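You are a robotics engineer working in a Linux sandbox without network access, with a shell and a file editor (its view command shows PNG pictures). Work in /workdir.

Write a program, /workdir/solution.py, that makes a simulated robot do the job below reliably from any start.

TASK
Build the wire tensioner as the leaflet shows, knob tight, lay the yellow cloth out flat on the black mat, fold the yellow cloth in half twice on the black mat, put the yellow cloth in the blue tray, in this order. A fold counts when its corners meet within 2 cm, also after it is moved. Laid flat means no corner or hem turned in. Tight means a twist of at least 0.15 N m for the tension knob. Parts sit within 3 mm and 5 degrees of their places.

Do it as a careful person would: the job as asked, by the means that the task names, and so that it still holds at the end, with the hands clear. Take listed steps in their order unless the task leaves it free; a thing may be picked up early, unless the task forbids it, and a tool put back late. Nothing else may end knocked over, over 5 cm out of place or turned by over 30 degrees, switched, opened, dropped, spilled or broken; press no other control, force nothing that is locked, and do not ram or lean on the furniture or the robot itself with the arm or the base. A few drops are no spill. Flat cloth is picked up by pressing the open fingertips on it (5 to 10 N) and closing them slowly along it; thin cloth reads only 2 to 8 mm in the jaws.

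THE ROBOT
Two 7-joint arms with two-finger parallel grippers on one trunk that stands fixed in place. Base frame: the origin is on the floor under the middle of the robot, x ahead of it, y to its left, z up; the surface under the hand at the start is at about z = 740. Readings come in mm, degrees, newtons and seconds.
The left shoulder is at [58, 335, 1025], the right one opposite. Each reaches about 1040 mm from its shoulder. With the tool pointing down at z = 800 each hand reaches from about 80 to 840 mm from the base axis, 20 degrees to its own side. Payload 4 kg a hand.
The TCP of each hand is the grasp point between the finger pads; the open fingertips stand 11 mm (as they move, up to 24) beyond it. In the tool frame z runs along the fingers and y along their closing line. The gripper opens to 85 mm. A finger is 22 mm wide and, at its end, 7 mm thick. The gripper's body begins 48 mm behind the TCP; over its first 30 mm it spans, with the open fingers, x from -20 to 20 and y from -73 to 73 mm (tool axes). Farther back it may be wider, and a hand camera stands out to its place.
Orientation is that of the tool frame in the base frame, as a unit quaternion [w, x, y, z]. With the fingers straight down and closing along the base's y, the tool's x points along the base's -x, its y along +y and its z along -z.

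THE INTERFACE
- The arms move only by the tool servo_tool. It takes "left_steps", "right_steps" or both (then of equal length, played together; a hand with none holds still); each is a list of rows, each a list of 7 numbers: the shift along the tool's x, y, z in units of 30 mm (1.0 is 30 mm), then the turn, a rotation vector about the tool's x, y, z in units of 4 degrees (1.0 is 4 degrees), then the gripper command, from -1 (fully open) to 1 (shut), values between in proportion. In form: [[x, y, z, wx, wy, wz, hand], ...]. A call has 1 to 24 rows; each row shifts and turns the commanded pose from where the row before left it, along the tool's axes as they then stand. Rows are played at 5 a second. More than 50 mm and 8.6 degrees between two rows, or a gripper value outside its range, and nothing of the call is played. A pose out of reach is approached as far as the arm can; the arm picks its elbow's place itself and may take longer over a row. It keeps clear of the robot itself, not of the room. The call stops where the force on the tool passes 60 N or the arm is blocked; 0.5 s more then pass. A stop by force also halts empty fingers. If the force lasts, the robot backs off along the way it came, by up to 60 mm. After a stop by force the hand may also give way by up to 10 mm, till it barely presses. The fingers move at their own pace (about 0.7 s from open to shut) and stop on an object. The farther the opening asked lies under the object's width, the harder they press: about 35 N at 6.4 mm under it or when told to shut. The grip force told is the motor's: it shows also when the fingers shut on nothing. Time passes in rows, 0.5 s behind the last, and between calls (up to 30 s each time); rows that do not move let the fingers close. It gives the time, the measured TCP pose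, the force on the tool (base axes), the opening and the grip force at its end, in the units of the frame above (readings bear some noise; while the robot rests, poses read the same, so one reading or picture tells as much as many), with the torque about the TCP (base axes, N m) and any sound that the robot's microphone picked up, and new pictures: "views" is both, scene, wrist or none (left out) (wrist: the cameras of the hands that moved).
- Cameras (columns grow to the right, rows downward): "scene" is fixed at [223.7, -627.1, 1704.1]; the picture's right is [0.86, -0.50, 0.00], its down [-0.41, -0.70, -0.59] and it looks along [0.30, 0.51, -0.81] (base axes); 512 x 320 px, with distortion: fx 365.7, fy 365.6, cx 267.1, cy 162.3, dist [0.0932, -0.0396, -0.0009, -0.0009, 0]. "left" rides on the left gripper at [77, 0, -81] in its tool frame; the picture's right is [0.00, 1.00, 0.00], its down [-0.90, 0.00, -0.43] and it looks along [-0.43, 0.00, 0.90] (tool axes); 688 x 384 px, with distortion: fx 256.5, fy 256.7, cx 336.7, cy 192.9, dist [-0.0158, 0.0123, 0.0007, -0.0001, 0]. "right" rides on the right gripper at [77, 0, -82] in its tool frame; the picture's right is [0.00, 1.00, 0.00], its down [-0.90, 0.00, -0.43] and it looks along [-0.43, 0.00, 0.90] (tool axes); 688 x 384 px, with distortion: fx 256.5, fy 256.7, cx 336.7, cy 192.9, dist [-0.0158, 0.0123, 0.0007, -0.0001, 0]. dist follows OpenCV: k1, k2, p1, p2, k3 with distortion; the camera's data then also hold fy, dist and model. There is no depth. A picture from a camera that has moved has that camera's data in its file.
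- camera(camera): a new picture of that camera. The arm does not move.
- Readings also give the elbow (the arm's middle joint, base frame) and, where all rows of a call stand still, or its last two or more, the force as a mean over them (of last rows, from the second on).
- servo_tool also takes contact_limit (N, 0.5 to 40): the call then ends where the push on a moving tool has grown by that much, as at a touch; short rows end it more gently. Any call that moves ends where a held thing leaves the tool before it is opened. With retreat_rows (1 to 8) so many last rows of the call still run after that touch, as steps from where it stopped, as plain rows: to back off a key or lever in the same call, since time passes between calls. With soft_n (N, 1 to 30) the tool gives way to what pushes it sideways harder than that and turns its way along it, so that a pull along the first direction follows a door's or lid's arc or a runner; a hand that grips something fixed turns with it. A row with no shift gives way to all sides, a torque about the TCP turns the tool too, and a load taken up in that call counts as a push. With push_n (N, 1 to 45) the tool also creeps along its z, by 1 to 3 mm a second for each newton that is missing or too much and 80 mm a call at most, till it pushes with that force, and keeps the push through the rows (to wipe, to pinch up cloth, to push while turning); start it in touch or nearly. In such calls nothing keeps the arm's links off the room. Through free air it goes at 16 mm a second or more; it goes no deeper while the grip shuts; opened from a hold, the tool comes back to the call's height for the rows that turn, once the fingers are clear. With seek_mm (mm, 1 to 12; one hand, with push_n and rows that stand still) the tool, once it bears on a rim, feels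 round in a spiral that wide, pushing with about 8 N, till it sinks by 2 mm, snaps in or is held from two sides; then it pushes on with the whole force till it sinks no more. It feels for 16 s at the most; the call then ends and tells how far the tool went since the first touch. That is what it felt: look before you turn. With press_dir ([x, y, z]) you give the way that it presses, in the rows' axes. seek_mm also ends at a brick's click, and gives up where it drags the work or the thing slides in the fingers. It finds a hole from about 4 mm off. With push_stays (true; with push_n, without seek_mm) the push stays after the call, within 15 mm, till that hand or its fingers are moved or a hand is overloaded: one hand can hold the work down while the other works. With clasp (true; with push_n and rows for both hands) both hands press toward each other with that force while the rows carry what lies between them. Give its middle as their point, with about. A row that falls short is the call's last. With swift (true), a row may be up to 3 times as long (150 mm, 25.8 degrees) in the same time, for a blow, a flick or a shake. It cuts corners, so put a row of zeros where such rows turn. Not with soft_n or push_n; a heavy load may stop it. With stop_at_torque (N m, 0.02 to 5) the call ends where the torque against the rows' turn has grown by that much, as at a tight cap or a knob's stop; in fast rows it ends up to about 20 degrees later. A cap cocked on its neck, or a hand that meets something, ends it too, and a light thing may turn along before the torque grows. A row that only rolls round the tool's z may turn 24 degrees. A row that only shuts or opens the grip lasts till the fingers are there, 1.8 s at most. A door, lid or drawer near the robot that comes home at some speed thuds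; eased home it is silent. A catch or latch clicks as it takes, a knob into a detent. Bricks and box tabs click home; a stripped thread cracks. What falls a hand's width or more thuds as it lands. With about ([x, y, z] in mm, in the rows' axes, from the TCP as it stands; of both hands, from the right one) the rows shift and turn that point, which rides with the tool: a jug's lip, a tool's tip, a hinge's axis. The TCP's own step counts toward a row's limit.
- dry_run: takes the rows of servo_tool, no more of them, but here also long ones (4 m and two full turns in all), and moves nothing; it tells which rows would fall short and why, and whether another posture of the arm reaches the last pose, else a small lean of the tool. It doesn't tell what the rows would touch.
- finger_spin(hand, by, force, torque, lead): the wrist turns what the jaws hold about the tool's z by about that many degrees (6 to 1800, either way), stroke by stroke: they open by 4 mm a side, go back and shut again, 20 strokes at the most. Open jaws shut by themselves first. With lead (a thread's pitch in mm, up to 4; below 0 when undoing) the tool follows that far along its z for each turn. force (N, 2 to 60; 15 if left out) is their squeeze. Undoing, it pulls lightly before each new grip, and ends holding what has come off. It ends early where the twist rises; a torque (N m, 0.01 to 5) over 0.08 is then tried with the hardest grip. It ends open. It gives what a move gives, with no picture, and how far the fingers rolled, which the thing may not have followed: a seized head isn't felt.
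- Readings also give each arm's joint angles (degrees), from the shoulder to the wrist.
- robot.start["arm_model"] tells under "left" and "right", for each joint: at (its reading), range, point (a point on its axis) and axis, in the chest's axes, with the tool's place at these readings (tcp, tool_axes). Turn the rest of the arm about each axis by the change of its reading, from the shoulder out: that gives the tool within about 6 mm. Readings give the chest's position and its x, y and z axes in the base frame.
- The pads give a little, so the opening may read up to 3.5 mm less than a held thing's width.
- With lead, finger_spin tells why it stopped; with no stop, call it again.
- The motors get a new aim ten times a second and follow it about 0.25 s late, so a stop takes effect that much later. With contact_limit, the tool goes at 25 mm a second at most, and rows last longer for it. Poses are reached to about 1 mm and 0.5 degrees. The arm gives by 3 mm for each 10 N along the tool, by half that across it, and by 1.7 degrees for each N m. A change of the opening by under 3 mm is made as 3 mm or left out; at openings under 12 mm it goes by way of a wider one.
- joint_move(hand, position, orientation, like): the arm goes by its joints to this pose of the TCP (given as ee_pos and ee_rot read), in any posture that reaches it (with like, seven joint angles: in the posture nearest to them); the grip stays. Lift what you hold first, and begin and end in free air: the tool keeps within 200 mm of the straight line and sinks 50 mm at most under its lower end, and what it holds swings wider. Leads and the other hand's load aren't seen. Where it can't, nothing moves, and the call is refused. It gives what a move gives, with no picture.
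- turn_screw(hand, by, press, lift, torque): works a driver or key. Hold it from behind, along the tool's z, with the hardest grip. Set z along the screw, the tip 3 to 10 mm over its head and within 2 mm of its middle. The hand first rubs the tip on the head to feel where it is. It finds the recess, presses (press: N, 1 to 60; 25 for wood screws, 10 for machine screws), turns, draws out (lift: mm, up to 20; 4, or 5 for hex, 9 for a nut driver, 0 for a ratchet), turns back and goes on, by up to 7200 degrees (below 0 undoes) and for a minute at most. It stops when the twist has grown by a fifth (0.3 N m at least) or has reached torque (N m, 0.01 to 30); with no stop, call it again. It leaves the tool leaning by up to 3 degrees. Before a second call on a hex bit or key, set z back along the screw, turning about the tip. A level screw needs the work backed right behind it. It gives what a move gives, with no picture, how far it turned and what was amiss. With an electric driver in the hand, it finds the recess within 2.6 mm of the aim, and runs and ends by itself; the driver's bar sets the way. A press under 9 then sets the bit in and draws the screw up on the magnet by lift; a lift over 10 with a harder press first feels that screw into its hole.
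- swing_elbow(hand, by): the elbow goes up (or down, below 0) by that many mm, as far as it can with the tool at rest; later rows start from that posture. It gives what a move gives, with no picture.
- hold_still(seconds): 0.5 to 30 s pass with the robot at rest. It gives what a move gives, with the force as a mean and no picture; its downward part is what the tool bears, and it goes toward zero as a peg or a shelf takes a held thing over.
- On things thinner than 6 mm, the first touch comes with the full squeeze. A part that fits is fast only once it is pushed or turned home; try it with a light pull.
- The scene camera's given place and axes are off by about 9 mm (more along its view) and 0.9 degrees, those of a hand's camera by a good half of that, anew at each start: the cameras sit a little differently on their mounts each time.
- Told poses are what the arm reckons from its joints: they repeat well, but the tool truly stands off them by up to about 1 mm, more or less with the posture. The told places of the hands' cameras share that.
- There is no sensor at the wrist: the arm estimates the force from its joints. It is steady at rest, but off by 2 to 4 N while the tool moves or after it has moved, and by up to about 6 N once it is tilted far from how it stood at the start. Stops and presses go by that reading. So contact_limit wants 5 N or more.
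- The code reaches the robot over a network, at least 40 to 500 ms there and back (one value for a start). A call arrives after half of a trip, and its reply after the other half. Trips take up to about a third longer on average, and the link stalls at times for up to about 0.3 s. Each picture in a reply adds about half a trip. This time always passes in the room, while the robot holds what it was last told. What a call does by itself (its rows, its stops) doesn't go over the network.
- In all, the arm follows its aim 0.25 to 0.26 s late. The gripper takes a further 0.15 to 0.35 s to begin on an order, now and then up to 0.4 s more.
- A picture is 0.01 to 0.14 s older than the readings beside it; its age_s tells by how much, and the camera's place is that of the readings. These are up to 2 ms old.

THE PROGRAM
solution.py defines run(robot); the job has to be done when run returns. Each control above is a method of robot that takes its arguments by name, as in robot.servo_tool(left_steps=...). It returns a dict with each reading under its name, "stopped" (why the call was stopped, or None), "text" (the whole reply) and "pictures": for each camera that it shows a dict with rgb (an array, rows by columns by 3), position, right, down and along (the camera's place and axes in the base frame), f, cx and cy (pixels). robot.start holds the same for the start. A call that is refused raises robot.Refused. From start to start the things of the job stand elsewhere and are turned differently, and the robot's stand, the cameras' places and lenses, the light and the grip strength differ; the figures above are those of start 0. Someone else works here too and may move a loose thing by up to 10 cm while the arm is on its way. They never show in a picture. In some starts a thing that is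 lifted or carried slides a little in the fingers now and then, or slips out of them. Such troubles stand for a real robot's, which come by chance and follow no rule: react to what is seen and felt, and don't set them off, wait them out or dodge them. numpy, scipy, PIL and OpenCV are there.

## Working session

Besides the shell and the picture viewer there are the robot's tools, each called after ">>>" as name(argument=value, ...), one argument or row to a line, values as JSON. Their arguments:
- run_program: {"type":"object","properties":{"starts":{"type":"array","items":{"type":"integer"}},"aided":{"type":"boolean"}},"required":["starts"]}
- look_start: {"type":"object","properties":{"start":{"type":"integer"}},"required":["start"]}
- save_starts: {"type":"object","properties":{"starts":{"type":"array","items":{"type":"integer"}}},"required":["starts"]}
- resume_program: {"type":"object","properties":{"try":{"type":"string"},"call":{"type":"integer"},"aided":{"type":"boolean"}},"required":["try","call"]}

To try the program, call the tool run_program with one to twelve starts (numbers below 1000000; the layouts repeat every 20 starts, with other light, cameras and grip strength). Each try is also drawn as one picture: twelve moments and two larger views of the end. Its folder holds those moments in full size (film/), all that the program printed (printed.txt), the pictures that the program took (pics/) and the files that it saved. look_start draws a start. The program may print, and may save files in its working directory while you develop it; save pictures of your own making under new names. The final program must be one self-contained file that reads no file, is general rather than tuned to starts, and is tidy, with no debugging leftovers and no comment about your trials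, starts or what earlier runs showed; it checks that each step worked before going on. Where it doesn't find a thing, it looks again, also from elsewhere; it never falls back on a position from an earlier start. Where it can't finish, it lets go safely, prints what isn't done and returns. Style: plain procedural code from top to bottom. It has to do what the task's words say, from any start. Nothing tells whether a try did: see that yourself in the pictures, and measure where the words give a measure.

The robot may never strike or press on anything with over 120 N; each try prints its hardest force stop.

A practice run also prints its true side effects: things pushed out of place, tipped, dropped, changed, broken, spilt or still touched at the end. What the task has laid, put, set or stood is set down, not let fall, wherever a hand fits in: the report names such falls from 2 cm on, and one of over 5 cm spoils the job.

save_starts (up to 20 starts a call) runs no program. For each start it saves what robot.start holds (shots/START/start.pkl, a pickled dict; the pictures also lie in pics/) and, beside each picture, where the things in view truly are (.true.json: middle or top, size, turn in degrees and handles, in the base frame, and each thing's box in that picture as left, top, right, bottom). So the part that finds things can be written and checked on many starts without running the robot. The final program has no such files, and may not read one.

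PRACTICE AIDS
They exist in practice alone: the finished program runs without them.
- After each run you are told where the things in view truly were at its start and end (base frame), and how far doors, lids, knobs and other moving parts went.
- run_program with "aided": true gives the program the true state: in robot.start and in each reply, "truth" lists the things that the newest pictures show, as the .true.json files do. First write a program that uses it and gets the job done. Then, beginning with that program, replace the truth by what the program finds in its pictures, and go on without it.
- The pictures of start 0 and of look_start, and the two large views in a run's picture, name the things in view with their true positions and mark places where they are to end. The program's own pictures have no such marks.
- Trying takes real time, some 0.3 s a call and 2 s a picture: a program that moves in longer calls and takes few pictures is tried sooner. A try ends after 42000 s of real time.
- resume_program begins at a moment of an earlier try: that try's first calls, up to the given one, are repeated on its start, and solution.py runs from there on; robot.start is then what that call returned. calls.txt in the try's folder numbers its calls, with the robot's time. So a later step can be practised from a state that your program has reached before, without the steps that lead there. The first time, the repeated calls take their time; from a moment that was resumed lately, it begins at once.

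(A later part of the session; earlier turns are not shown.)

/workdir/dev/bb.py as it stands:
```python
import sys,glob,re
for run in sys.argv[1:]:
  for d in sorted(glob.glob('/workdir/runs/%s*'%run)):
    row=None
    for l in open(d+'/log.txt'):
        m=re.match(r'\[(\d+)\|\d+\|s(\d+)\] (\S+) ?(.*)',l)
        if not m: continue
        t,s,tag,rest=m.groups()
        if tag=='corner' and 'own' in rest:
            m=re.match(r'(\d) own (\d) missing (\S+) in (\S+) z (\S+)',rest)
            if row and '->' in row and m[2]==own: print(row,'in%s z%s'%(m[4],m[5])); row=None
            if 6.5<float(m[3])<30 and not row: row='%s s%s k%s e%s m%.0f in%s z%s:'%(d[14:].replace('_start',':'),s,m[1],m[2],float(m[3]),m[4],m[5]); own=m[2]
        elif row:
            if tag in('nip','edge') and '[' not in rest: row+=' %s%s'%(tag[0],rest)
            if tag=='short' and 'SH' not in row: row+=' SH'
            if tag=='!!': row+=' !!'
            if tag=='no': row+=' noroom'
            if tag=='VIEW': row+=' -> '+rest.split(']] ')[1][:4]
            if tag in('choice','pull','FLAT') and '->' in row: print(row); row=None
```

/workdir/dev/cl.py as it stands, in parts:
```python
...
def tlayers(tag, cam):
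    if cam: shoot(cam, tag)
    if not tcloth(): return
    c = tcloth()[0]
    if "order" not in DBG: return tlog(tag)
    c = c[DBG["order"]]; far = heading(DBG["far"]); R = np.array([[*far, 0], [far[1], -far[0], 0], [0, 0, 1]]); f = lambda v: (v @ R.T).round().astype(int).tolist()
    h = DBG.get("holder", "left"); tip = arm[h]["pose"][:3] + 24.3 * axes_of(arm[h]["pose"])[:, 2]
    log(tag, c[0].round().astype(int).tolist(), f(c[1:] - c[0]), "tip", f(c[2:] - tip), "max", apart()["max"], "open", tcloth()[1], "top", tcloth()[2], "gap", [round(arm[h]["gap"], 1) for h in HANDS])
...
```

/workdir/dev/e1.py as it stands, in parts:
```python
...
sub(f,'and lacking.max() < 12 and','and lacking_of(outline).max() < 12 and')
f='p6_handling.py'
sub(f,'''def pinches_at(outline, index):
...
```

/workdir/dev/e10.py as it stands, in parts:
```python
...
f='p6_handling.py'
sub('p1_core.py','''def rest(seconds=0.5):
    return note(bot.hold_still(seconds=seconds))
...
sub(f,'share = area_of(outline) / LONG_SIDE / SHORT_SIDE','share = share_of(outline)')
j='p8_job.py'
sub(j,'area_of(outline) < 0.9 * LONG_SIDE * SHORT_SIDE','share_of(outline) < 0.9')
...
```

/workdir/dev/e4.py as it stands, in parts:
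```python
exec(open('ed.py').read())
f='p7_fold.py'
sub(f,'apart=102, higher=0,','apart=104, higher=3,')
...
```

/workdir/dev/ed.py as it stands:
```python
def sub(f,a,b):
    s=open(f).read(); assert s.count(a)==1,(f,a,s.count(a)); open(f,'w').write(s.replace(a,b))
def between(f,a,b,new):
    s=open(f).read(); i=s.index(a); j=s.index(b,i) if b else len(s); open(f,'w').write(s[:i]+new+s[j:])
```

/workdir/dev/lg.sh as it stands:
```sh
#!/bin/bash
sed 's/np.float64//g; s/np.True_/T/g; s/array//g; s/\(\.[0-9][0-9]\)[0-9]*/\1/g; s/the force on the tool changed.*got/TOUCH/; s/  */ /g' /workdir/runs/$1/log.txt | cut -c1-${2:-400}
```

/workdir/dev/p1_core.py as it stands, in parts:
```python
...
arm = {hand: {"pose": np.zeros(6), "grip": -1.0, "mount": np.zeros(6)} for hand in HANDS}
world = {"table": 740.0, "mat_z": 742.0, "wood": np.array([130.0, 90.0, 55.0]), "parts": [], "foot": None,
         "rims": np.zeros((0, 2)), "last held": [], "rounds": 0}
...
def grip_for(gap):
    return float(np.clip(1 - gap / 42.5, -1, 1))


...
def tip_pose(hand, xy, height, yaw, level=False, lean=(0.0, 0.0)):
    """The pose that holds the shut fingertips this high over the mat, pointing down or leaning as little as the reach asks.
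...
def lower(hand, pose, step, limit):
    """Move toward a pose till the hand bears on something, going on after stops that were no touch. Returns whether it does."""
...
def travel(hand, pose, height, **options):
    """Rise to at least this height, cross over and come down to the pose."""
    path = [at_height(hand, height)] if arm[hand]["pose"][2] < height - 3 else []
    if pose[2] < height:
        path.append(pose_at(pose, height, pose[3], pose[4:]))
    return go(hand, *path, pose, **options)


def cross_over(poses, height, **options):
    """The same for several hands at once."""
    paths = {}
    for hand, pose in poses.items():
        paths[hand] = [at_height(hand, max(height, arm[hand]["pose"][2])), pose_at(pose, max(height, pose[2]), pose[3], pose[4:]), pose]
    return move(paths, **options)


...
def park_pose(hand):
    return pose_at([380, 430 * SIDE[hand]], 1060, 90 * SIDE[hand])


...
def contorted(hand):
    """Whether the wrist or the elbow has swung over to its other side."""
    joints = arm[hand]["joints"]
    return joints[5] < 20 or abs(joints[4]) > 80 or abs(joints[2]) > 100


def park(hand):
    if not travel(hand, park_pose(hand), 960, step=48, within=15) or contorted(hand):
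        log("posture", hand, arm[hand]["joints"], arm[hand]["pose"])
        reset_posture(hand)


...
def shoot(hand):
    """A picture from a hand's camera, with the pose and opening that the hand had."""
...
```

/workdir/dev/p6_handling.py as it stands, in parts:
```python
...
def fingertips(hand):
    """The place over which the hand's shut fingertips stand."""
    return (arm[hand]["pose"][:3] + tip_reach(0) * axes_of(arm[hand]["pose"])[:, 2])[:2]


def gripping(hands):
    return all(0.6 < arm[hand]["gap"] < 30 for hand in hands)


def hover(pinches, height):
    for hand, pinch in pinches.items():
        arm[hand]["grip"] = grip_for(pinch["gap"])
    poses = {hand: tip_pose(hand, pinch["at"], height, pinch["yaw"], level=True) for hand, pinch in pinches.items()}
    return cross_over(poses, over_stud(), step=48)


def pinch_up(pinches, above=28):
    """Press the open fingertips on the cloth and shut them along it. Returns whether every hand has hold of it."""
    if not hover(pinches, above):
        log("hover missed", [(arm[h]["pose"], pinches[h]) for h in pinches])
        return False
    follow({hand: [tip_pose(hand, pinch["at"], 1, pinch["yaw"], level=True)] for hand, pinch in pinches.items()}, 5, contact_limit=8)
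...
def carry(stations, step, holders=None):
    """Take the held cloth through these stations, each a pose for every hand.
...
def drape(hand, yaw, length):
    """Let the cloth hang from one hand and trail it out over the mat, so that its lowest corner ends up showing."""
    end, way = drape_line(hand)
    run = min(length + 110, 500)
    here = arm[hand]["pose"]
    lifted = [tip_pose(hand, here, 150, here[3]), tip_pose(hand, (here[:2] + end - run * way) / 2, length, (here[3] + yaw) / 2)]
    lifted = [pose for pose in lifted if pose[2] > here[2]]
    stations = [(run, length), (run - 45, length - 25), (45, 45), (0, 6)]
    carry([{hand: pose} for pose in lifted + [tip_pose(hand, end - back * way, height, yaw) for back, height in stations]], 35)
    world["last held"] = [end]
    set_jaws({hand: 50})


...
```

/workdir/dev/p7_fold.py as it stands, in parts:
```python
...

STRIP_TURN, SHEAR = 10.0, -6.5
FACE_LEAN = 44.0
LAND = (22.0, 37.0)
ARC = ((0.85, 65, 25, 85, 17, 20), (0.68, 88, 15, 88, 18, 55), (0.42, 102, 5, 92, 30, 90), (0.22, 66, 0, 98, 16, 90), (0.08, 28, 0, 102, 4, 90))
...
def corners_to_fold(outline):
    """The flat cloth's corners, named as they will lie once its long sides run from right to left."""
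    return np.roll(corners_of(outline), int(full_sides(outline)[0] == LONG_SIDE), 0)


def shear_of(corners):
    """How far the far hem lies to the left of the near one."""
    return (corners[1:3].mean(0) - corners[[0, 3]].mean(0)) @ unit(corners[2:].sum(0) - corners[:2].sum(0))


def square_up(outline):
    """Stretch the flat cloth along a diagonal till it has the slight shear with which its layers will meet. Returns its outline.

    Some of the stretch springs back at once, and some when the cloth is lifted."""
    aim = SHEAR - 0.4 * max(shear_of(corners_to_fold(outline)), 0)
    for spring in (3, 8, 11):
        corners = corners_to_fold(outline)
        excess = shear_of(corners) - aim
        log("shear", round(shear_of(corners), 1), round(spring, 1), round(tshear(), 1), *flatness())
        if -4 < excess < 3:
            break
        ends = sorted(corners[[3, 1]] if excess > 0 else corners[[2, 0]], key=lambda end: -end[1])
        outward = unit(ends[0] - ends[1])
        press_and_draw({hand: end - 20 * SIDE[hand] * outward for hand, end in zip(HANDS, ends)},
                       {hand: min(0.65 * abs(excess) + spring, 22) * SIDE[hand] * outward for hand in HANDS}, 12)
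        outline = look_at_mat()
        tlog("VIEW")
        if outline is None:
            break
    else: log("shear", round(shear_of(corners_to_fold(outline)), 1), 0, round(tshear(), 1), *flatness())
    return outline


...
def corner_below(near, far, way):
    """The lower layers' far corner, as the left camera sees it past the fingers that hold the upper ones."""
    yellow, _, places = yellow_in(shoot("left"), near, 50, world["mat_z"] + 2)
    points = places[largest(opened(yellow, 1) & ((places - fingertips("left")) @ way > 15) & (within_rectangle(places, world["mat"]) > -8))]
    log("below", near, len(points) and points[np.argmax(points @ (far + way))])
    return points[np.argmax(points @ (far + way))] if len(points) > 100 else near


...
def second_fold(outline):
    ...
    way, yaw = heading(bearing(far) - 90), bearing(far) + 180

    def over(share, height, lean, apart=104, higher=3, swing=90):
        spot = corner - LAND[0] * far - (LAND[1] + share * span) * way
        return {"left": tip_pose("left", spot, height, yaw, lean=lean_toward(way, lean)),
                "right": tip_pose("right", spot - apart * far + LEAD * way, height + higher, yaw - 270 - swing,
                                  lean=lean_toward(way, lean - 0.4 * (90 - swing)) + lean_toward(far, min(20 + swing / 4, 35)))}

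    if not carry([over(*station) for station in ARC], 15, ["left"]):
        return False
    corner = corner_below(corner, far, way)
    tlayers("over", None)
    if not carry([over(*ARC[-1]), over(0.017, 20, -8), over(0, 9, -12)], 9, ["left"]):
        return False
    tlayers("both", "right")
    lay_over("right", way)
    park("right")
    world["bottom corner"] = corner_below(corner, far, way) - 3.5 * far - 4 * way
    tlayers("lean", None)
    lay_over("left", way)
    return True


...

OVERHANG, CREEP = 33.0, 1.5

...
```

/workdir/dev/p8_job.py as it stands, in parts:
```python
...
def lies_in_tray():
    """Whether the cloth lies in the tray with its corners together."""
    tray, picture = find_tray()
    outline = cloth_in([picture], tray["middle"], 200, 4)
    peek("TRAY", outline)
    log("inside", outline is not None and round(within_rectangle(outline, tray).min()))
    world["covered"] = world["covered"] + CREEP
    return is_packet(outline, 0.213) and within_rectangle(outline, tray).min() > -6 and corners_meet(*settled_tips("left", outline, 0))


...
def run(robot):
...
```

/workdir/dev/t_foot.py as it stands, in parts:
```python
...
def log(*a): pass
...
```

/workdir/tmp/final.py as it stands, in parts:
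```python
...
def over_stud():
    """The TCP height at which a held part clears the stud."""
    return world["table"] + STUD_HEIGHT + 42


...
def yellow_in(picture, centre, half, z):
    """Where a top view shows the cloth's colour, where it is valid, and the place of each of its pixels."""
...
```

```bash
cd /workdir/dev && cat > e5.py <<'EOF'
exec(open('ed.py').read())
f='p7_fold.py'
sub(f,'STRIP_TURN, SHEAR = 10.0, -6.5','STRIP_TURN, SHEAR = 10.0, -9.3')
sub(f,'aim = SHEAR - 0.4 * max(shear_of(corners_to_fold(outline)), 0)','aim = SHEAR - 0.4 * shear_of(corners_to_fold(outline))')
sub(f,'if -4 < excess < 3:','if abs(excess) < 3:')
sub(f,'LAND = (22.0, 37.0)','LAND = (26.0, 33.5)')
sub(f,'''    """The lower layers' far corner, as the left camera sees it past the fingers that hold the upper ones."""
    yellow, _, places = yellow_in(shoot("left"), near, 50, world["mat_z"] + 2)''','''    """The lower layers' far corner, as the left camera sees it past its fingers. If it does not show, it is under them."""
    yellow, _, places = yellow_in(shoot("left"), near, 75, world["mat_z"] + 2)''')
sub(f,'if len(points) > 100 else near','if len(points) > 100 else fingertips("left") + LAND[0] * far')
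between(f,'    if not carry([over(*station) for station in ARC]','    tlayers("over", None)\n    if not carry([over(*ARC','''    for stations in (ARC[:2], ARC[2:4], ARC[4:]):
        if not carry([over(*station) for station in stations], 15, ["left"]):
            return False
        corner = corner_below(corner, far, way)
        tlayers("arc", None)
''')
sub(f,'corner_below(corner, far, way) - 3.5 * far - 4 * way','corner_below(corner, far, way) - far - way')
sub(f,'OVERHANG, CREEP = 33.0, 1.5','OVERHANG = 34.0')
sub('p8_job.py','''    world["covered"] = world["covered"] + CREEP\n''','')
f='p1_core.py'
sub(f,'''    """Whether the wrist or the elbow has swung over to its other side."""
    joints = arm[hand]["joints"]
    return joints[5] < 20 or abs(joints[4]) > 80 or abs(joints[2]) > 100
''','''    """Whether the wrist, the elbow or the shoulder has swung over to its other side."""
    joints = arm[hand]["joints"]
    return joints[5] < 20 or abs(joints[4]) > 80 or abs(joints[2]) > 100 or abs(joints[0]) > 100
''')
f='p6_handling.py'
sub(f,'''def hover(pinches, height):
    for hand, pinch in pinches.items():
        arm[hand]["grip"] = grip_for(pinch["gap"])
    poses = {hand: tip_pose(hand, pinch["at"], height, pinch["yaw"], level=True) for hand, pinch in pinches.items()}
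    return cross_over(poses, over_stud(), step=48)
''','''def hover(pinches, height):
    """Bring the hands over their pinches, from a fresh posture if they fall short. Returns whether they are there."""
    for hand, pinch in pinches.items():
        arm[hand]["grip"] = grip_for(pinch["gap"])
    poses = {hand: tip_pose(hand, pinch["at"], height, pinch["yaw"], level=True) for hand, pinch in pinches.items()}
    if cross_over(poses, over_stud(), step=48):
        return True
    for hand in pinches:
        log("hover again", hand, arm[hand]["joints"], arm[hand]["pose"], poses[hand])
        park(hand, afresh=True)
    return cross_over(poses, over_stud(), step=48)
''')
sub('p1_core.py','''def park(hand):
    if not travel(hand, park_pose(hand), 960, step=48, within=15) or contorted(hand):''','''def park(hand, afresh=False):
    if not travel(hand, park_pose(hand), 960, step=48, within=15) or contorted(hand) or afresh:''')
sub(f,'''    carry([{hand: pose} for pose in lifted + [tip_pose(hand, end - back * way, height, yaw) for back, height in stations]], 35)
    world["last held"] = [end]
''','''    trailing = [tip_pose(hand, end - back * way, height, yaw) for back, height in stations]
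    if not carry([{hand: pose} for pose in lifted + trailing], 35) and gripping([hand]):
        lower(hand, tip_pose(hand, world["mat"]["middle"], 60, arm[hand]["pose"][3]), 20, 12)
    world["last held"] = [fingertips(hand)]
''')
EOF
python3 e5.py; python3 strip.py; cat > t6.py <<'EOF'
import glob,pickle,numpy as np,os,re,subprocess
for r in ('110','121'):
  for d in sorted(glob.glob(f'/workdir/runs/{r}_start*')):
    L=subprocess.run(['./lg.sh',d.split('/')[-1],'600'],capture_output=True,text=True).stdout
    print(d[-12:],{k:L.count(k) for k in ('hover missed','] short','] posture','] straight','no room','no draw','no pat') if k in L})
EOF
python3 t6.py; python3 bb.py 121 | cut -c1-200
```

```text
undefined: []
unused: []
long lines: [222, 877, 1533, 1805, 1935, 2044, 2115, 2162] lines 2268
110_start112 {'] short': 5, '] posture': 2}
110_start113 {'] posture': 2, 'no room': 5}
110_start114 {'] short': 1, '] posture': 3}
110_start115 {'hover missed': 1, '] posture': 3}
110_start116 {'] posture': 1}
110_start117 {'] short': 1, '] posture': 1}
110_start118 {'] posture': 5}
110_start119 {'] short': 10, '] posture': 1}
110_start120 {'] posture': 7}
110_start121 {'] posture': 3}
110_start122 {'] posture': 1}
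110_start123 {'] short': 4, '] posture': 2}
121_start124 {'hover missed': 54, '] short': 17, '] posture': 2}
121_start125 {'] short': 6, '] posture': 2, '] straight': 1}
121_start126 {'] short': 2, '] posture': 2}
121_start127 {'] short': 2, '] posture': 4}
121_start128 {'] short': 5, '] posture': 6}
121_start129 {'] short': 2, '] posture': 4}
121_start130 {'] short': 1, '] posture': 5}
121_start131 {'] short': 5, '] posture': 5}
121_start132 {'] short': 1, '] posture': 3}
121_start133 {'] posture': 4}
121_start136 {'] short': 14, '] posture': 2}
121_start137 {'] posture': 5, '] straight': 1}
121:125 s214 k1 e3 m16 in4 z12: n8.0 -> 1.0 
121:125 s248 k3 e0 m9 in6 z0: n2.1 -> 0.95 in5 z0
121:125 s257 k3 e0 m10 in5 z0: -> 0.99
121:125 s267 k3 e1 m18 in1 z0: n0.0 -> 0.94 in1 z0
121:125 s276 k3 e1 m12 in1 z0: -> 0.95 in0 z0
121:125 s282 k3 e1 m8 in0 z0: -> 0.97
121:126 s71 k2 e3 m12 in27 z0: n2.1 -> 0.99 in33 z0
121:126 s80 k2 e3 m27 in33 z0: -> 0.98 in30 z0
121:126 s99 k2 e3 m16 in23 z0: n2.1 -> 0.99 in26 z0
121:126 s108 k2 e3 m26 in26 z0: -> 1.0  in26 z0
121:126 s114 k2 e3 m14 in26 z0: -> 1.0  in24 z0
121:126 s120 k2 e3 m24 in24 z0: e3.9 n3.9 -> 0.75
121:126 s142 k0 e3 m25 in24 z0: n0.0 -> 0.99 in24 z0
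121:126 s151 k0 e3 m27 in24 z0: -> 1.0  in25 z0
121:126 s157 k0 e3 m26 in25 z0: -> 1.0  in23 z0
121:126 s163 k0 e3 m26 in23 z0: e2.8 n2.8 -> 0.81
121:126 s174 k1 e3 m25 in25 z0: n2.1 -> 1.0 
121:126 s184 k2 e3 m28 in21 z0: n2.1 -> 1.0  in24 z0
121:126 s201 k3 e3 m26 in23 z0: n2.1 -> 1.0  in28 z0
121:126 s210 k3 e3 m29 in28 z0: -> 1.0  in25 z0
121:126 s216 k3 e3 m26 in25 z0: -> 1.0  in26 z0
121:126 s222 k3 e3 m25 in26 z0: e2.8 n2.8 -> 0.79
121:126 s238 k1 e3 m24 in26 z0: n2.1 -> 0.94 in26 z0
121:126 s253 k1 e3 m18 in25 z0: -> 1.0  in27 z0
121:126 s259 k1 e3 m15 in27 z0: e2.8 !! n0.7 !! -> 0.58
121:126 s280 k2 e3 m29 in36 z0: -> 1.0  in36 z0
121:126 s286 k2 e3 m25 in36 z0: -> 0.99 in32 z0
121:126 s321 k1 e3 m26 in24 z0: -> 1.0  in28 z0
121:126 s327 k1 e3 m16 in28 z0: e2.3 n2.3 -> 0.58
121:126 s339 k2 e3 m13 in12 z0: n0.0 -> 0.99 in12 z0
121:126 s348 k2 e3 m14 in12 z0: -> 1.0  in12 z0
121:126 s354 k2 e3 m14 in12 z0: -> 1.0  in11 z0
121:126 s360 k2 e3 m13 in11 z0: e2.1 !! n1.6 -> 1.0 
121:127 s221 k2 e3 m18 in8 z21: n1.7 -> 0.97
121:128 s181 k1 e1 m9 in6 z9: n1.6 SH -> 0.92 in6 z11
121:128 s190 k1 e1 m9 in6 z11: -> 0.95 in7 z9
121:128 s196 k1 e1 m9 in7 z9: -> 0.94 in6 z10
121:128 s202 k1 e1 m11 in6 z10: e3.2 n2.0 e0.0 -> 0.96 in19 z14
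121:128 s215 k1 e1 m24 in19 z14: n1.6 n0.0 -> 0.97 in-2 z6
121:128 s228 k3 e3 m14 in12 z0: -> 0.98 in11 z0
121:128 s234 k3 e3 m14 in11 z0: -> 1.0  in11 z0
121:128 s240 k3 e3 m14 in11 z0: e2.0 n1.2 -> 1.0  in-0 z4
121:129 s144 k1 e3 m10 in28 z0: n1.1 -> 0.98 in27 z0
121:129 s153 k1 e3 m7 in27 z0: -> 0.93 in-0 z1
121:130 s125 k2 e1 m13 in25 z7: n1.9 n0.0 -> 0.93 in25 z6
121:130 s137 k2 e1 m10 in25 z6: -> 0.99 in19 z0
121:130 s149 k2 e1 m15 in11 z0: e2.4 n1.6 -> 0.99
121:130 s259 k3 e2 m7 in-1 z14: n1.6 -> 0.98
121:130 s270 k3 e2 m7 in-2 z14: -> 0.99 -> 0.98 e2.4 -> 0.28
121:131 s146 k3 e3 m7 in2 z2: n1.6 SH -> 1.0  in14 z0
121:131 s155 k3 e3 m12 in14 z0: e2.3 n2.1 -> 1.0  in-0 z0
121:131 s222 k1 e3 m12 in0 z11: n1.6 -> 0.95
121:132 s142 k3 e1 m12 in11 z0: n0.8 !! -> 0.98 in13 z0
121:132 s151 k3 e1 m21 in13 z0: -> 0.98 in12 z0
121:132 s157 k3 e1 m17 in12 z0: -> 0.97 in12 z0
121:132 s163 k3 e1 m14 in12 z0: e2.4 n2.0 -> 0.98
121:132 s291 k1 e3 m12 in6 z15: n1.6 -> 0.92
121:133 s126 k0 e3 m7 in-1 z7: -> 1.0 
121:133 s174 k1 e1 m18 in23 z5: n0.7 -> 0.93 in17 z0
121:133 s183 k1 e1 m22 in17 z0: -> 0.99 in16 z0
121:133 s189 k1 e1 m10 in16 z0: -> 0.97 in16 z0
121:133 s195 k1 e1 m20 in16 z0: n1.9 -> 1.0  in15 z0
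121:133 s215 k2 e1 m11 in14 z0: n0.0 -> 1.0  in15 z0
121:133 s224 k2 e1 m10 in15 z0: -> 1.0  in13 z0
121:133 s230 k2 e1 m13 in13 z0: !! e2.2 n1.9 -> 1.0  in2 z0
121:133 s241 k2 e1 m15 in2 z0: n1.5 -> 1.0  in4 z0
121:133 s250 k2 e1 m15 in4 z0: e2.2 n1.1 -> 1.0  in-0 z0
121:133 s300 k2 e1 m13 in13 z0: n0.0 -> 0.97 in14 z0
121:133 s309 k2 e1 m13 in14 z0: -> 1.0  in13 z0
121:133 s315 k2 e1 m13 in13 z0: -> 1.0  in14 z0
121:133 s321 k2 e1 m13 in14 z0: e1.9 n1.1 e1.5 n0.0 -> 0.93
121:136 s118 k3 e3 m14 in10 z0: n2.0 SH -> 1.0  in16 z5
121:136 s127 k3 e3 m23 in16 z5: -> 1.0  in16 z0
121:136 s140 k0 e3 m19 in16 z0: n2.0 SH -> 1.0  in6 z0
121:136 s149 k0 e3 m22 in6 z0: -> 1.0  in16 z0
121:136 s155 k0 e3 m23 in16 z0: e3.5 n3.9 -> 0.8 
121:136 s166 k1 e3 m16 in27 z0: n0.0 -> 1.0  in24 z0
121:136 s175 k1 e3 m27 in24 z0: -> 1.0  in22 z0
121:136 s181 k1 e3 m27 in22 z0: -> 1.0  in22 z0
121:136 s187 k1 e3 m27 in22 z0: e3.1 n0.0 -> 0.86
121:136 s199 k2 e3 m22 in14 z0: n2.0 -> 0.98 in0 z0
121:136 s220 k3 e1 m7 in31 z0: n3.1 -> 0.9  in33 z0
121:136 s229 k3 e1 m15 in33 z0: -> 0.99 in32 z0
121:136 s235 k3 e1 m8 in32 z0: -> 0.47
121:136 s250 k1 e3 m22 in10 z19: n1.6 -> 0.97
121:137 s70 k1 e2 m10 in0 z0: n0.0 n0.0 -> 0.94 in0 z0
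121:137 s82 k1 e2 m9 in0 z0: -> 1.0 
121:137 s150 k3 e1 m12 in13 z0: n0.0 -> 0.99 in13 z0
121:137 s159 k3 e1 m12 in13 z0: -> 1.0  in13 z0
121:137 s165 k3 e1 m12 in13 z0: e2.6 n2.0 -> 1.0  in-0 z0
```

```bash
cd /workdir/dev && ls ../runs/121_start126/ | grep png | sed -n '62,76p;120,128p;163,170p' | tr '\n' ' '; cat vw2.py | head -30; ./lg.sh 121_start126 200 | grep "|s16[3-8]\]"; python3 vw2.py 6 290 121_start126:63-77 121_start126:120-125 121_start126:163-168
```

```text
s061_r_on_stack.png s062_r_on_stack.png s063_l_find_heap.png s064_l_corner_pinch.png s065_l_look_at_mat.png s066_r_look_at_mat.png s067_l_look_at_mat.png s068_r_look_at_mat.png s069_l_look_at_mat.png s070_r_look_at_mat.png s071_l_ears_of.png s072_r_ears_of.png s073_l_ears_of.png s074_r_ears_of.png s075_l_down.png s119_r_look_at_mat.png s120_l_ears_of.png s121_r_ears_of.png s122_l_ears_of.png s123_r_ears_of.png s124_l_edge.png s125_l_risen.png s126_l_down.png s127_l_nipped.png s162_l_ears_of.png s163_r_ears_of.png s164_r_edge.png s165_r_risen.png s166_r_down.png s167_r_nipped.png s168_r_risen.png s169_l_look_at_mat.png # vw2.py cols size RUN:first-last[:filter] ...
exec(open('/workdir/dev/off.py').read())
cols=int(sys.argv[1]); S=int(sys.argv[2]); ims=[]
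for spec in sys.argv[3:]:
  run,rng,*only=spec.split(':'); a,b=map(int,rng.split('-'))
  F=[f for f in sorted(glob.glob(f'/workdir/runs/{run}/s[0-9]*.png')) if a<=int(os.path.basename(f)[1:4])<=b and (not only or any(o in os.path.basename(f) for o in only))]
  k=0
  while k<len(F):
    f=F[k]
    if 'l_look_at_mat' in f and k+1<len(F):
        ims.append(fused([load(f,True),load(F[k+1],True)],half=250,scale=500/(S-1))[0][:S,:S]); k+=2; continue
    im=cv2.imread(f); h,w=im.shape[:2]; im=cv2.resize(im[:,(w-h)//2:(w+h)//2],(S,S),interpolation=cv2.INTER_AREA)
    cv2.putText(im,run.split('start')[-1]+' '+os.path.basename(f)[:-4],(3,14),0,0.5,(0,255,255),1); ims.append(im); k+=1
mont(ims,'/workdir/tmp/m.png',cols)
[993|1849|s163] corner 0 own 3 missing 25.9 in 23 z 0
[1007|1865|s163] edge 2.8
[1014|1885|s165] risen corner [-158, 5, 5] hand [-177, 0, 35] gap 44.4 opp [-420, 31] 0.8
[1018|1891|s166] down corner [-157, 6, 5] hand [-189, 0, 5] gap 56.4 opp [-420, 31] 0.8
[1041|1963|s166] nip 2.8
[1041|1964|s167] nipped corner [-178, 1, 3] hand [-189, 1, 8] gap 2.8 opp [-420, 31] 0.79
[1044|1972|s168] risen corner [-165, 2, 15] hand [-166, -1, 41] gap 45.5 opp [-420, 31] 0.81
```

View /workdir/tmp/m.png

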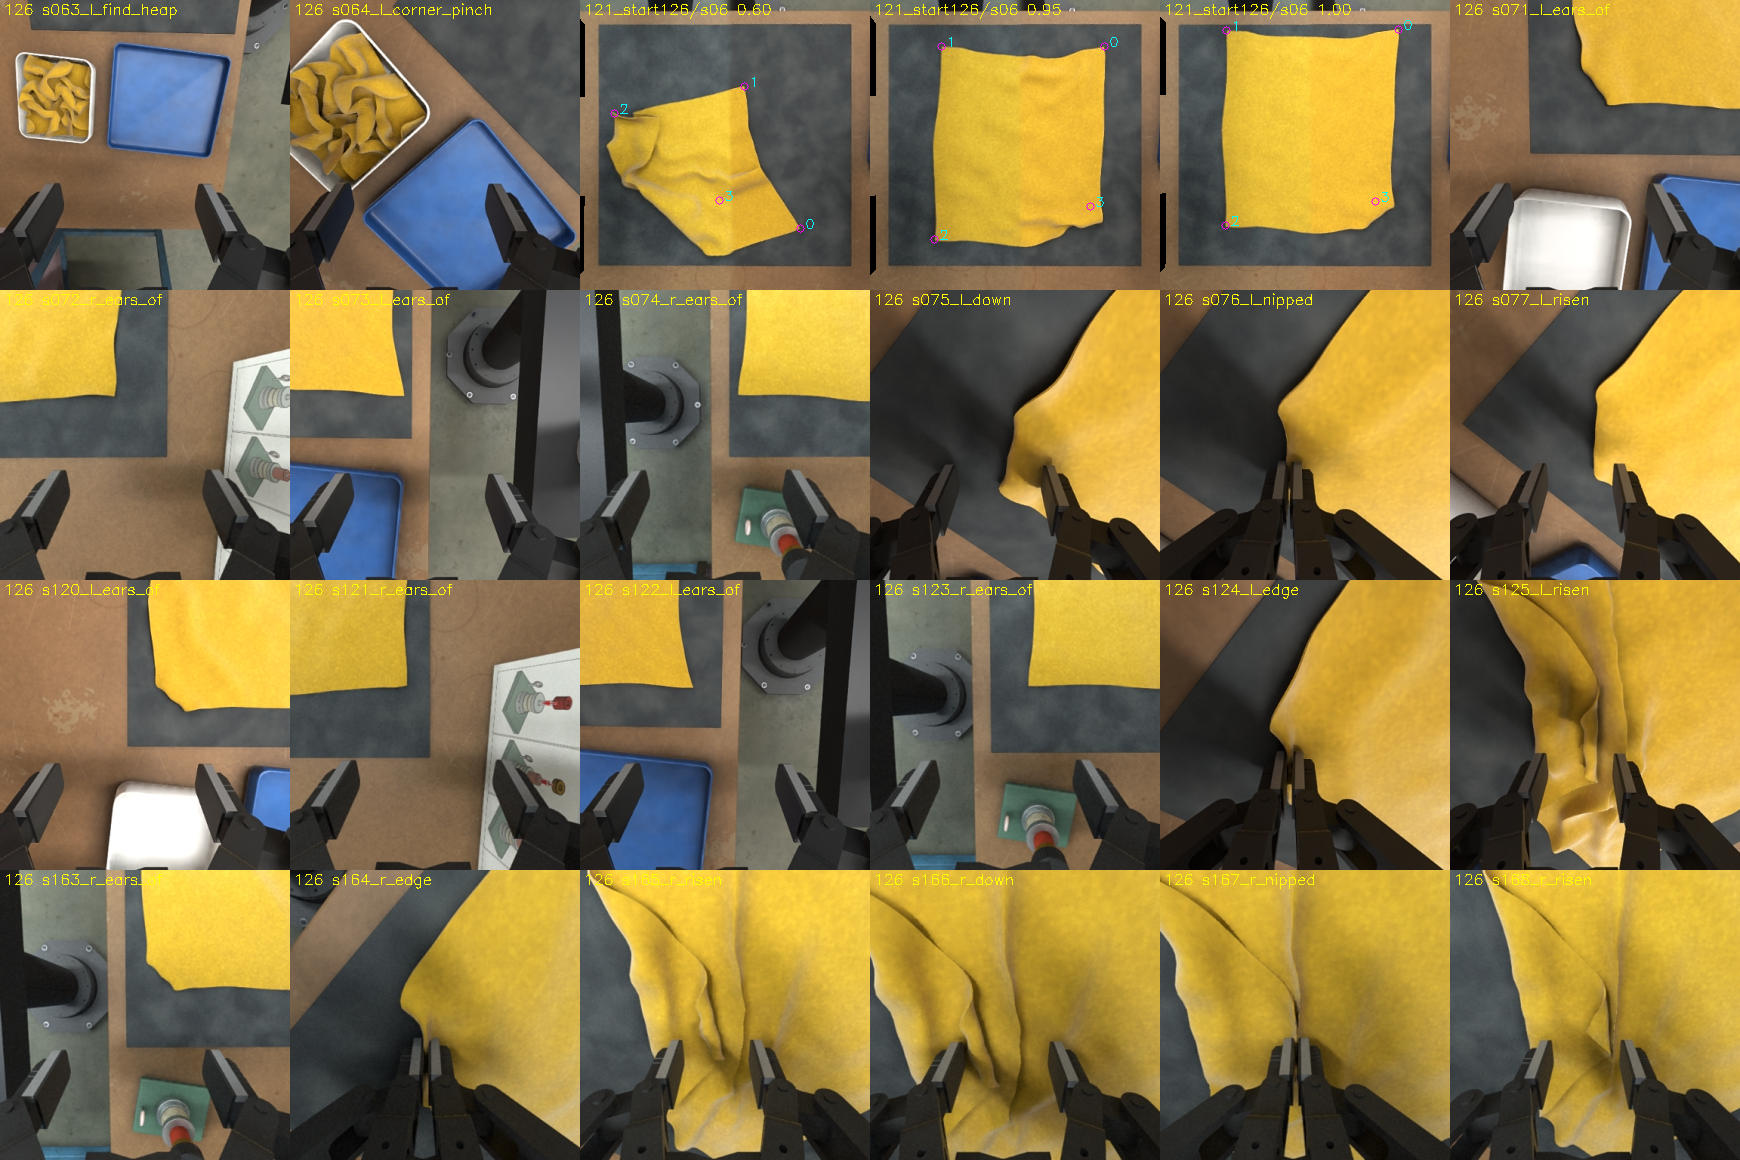

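```bash
cd /workdir/dev && ./lg.sh 121_start125 170 | grep "flat?\|choice\|short" | tail -36 | cut -c1-150; python3 vw2.py 6 290 121_start125:222-330:look_at_mat
```

```text
[1998|4202|s262] true open 0.99 top 17 short [10, -1, 4, 34]
[1998|4202|s262] flat? [-2.3 6. 16.3 8.6] True 12.9 0.97 [(5.2), (3.1), (1.4), (4.7)]
[1998|4202|s262] flat? [-2.3 6. 16.3 8.6] True 12.9 0.97 [(5.2), (3.1), (1.4), (4.7)]
[1998|4202|s262] choice 0.97 4 0.72 False (True, -90, (1.0), 300.0, False)
[2028|4279|s262] short [(([585., 135., 794., 175., 0., -0.]), ([586., 139., 793., 174., 1., 0.]), ([ 22., 49., 4., 80., -3., 51., -12.])), (([ 585., -
[2038|4306|s264] true open 0.94 top 24 short [45, 12, 10, 33]
[2038|4306|s264] flat? [10.2 17.9 33.2 19.2] False 34.1 0.90 [(3.0), (2.4), (4.9), (4.8)]
[2067|4336|s273] true open 0.94 top 21 short [45, 9, 10, 33]
[2067|4336|s273] flat? [10.2 17.3 37.9 13.5] True 36.0 0.90 [(3.0), (2.6), (4.9), (4.7)]
[2087|4363|s279] true open 0.95 top 22 short [40, 8, 4, 31]
[2087|4363|s279] flat? [ 5. 15. 36.6 10.3] True 36.6 0.92 [(3.1), (2.8), (4.0), (5.2)]
[2094|4368|s283] flat? [ 5. 15. 36.6 10.3] True 36.6 0.92 [(3.1), (2.8), (4.0), (5.2)]
[2108|4388|s285] true open 0.97 top 23 short [19, 1, 3, 31]
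[2108|4388|s285] flat? [ 4.3 15.1 16.2 3. ] False 35.5 0.94 [(3.4), (2.4), (4.7), (6.2)]
[2108|4388|s285] flat? [ 4.3 15.1 16.2 3. ] False 35.5 0.94 [(3.4), (2.4), (4.7), (6.2)]
[2108|4388|s285] choice 0.94 5 0.61 False (True, 89, (1.0), 340.0, False)
[2143|4467|s287] true open 0.97 top 16 short [0, 8, 30, 38]
[2143|4467|s287] flat? [ 6.2 29.2 20.8 -0.2] False 5.4 0.94 [(6.2), (1.4), (2.0), (3.7)]
[2143|4467|s287] flat? [ 6.2 29.2 20.8 -0.2] False 5.4 0.94 [(6.2), (1.4), (2.0), (3.7)]
[2157|4486|s289] true open 1.00 top 16 short [3, 1, 5, 35]
[2157|4486|s289] flat? [ 1.3 5.3 16.6 3.2] True 8.5 0.97 [(5.5), (2.6), (0.6), (3.5)]
[2157|4486|s289] flat? [ 1.3 5.3 16.6 3.2] True 8.5 0.97 [(5.5), (2.6), (0.6), (3.5)]
[2170|4506|s291] true open 1.00 top 15 short [1, 0, 8, 34]
[2170|4506|s291] flat? [-2. 6.9 15.6 1.4] True 9.2 0.98 [(5.4), (2.8), (1.7), (4.1)]
[2170|4506|s291] flat? [-2. 6.9 15.6 1.4] True 9.2 0.98 [(5.4), (2.8), (1.7), (4.1)]
[2170|4506|s291] choice 0.98 6 0.79 False (True, -85, (1.0), 300.0, True)
[2200|4548|s293] flat? [263.7 -68.7 57.5 46.7] False 31.4 0.45 [(7.2), (4.0), (3.5)]
[2200|4548|s293] choice 0.46 0 0.37 True (False, 32, (1.0), 240, False)
[2231|4612|s295] flat? [ 287.9 -102.7 289.6 -103.9] False 1.5 0.49 [(1.0), (0.3), (16.0), (5.0)]
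[2231|4612|s295] choice 0.49 0 0.26 False (True, 42, (-1.0), 340.0, False)
[2266|4688|s297] true open 0.87 top 33 short [22, 28, 24, 74]
[2266|4688|s297] flat? [25.3 21.6 56.3 23. ] False 29.3 0.85 [(3.7), (2.9), (6.4)]
[2266|4689|s297] choice 0.85 0 0.48 False (True, -90, (-1.0), 300.0, True)
[2296|4754|s299] true open 0.94 top 16 short [12, 11, 22, 41]
[2296|4754|s299] flat? [20.2 25.5 11.8 10.1] True 5.1 0.93 [(2.1), (1.5), (3.9), (3.8)]
[2296|4754|s299] flat? [20.2 25.5 11.8 10.1] True 5.1 0.93 [(2.1), (1.5), (3.9), (3.8)]
```

View /workdir/tmp/m.png

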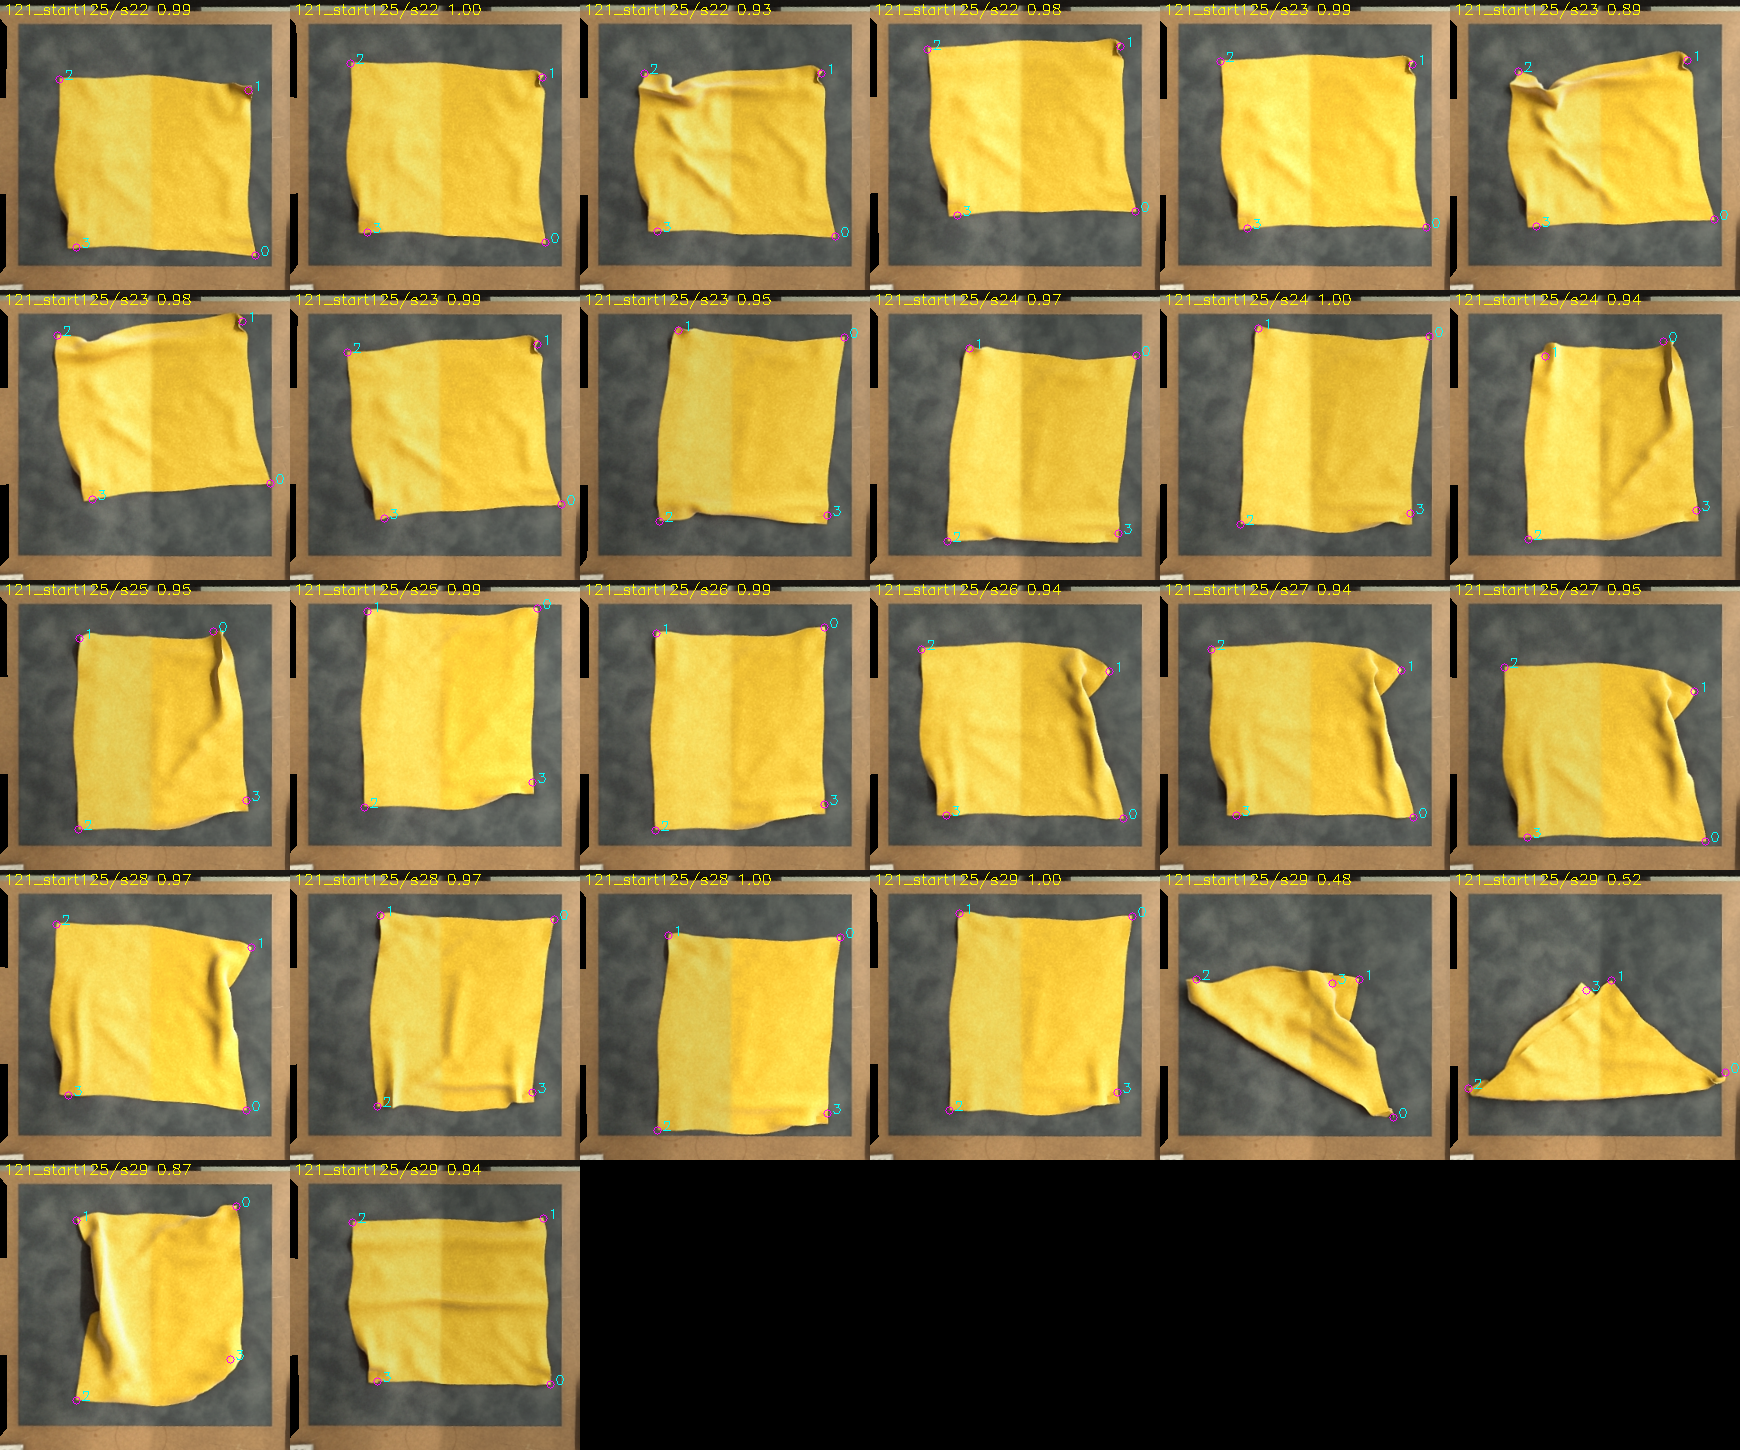

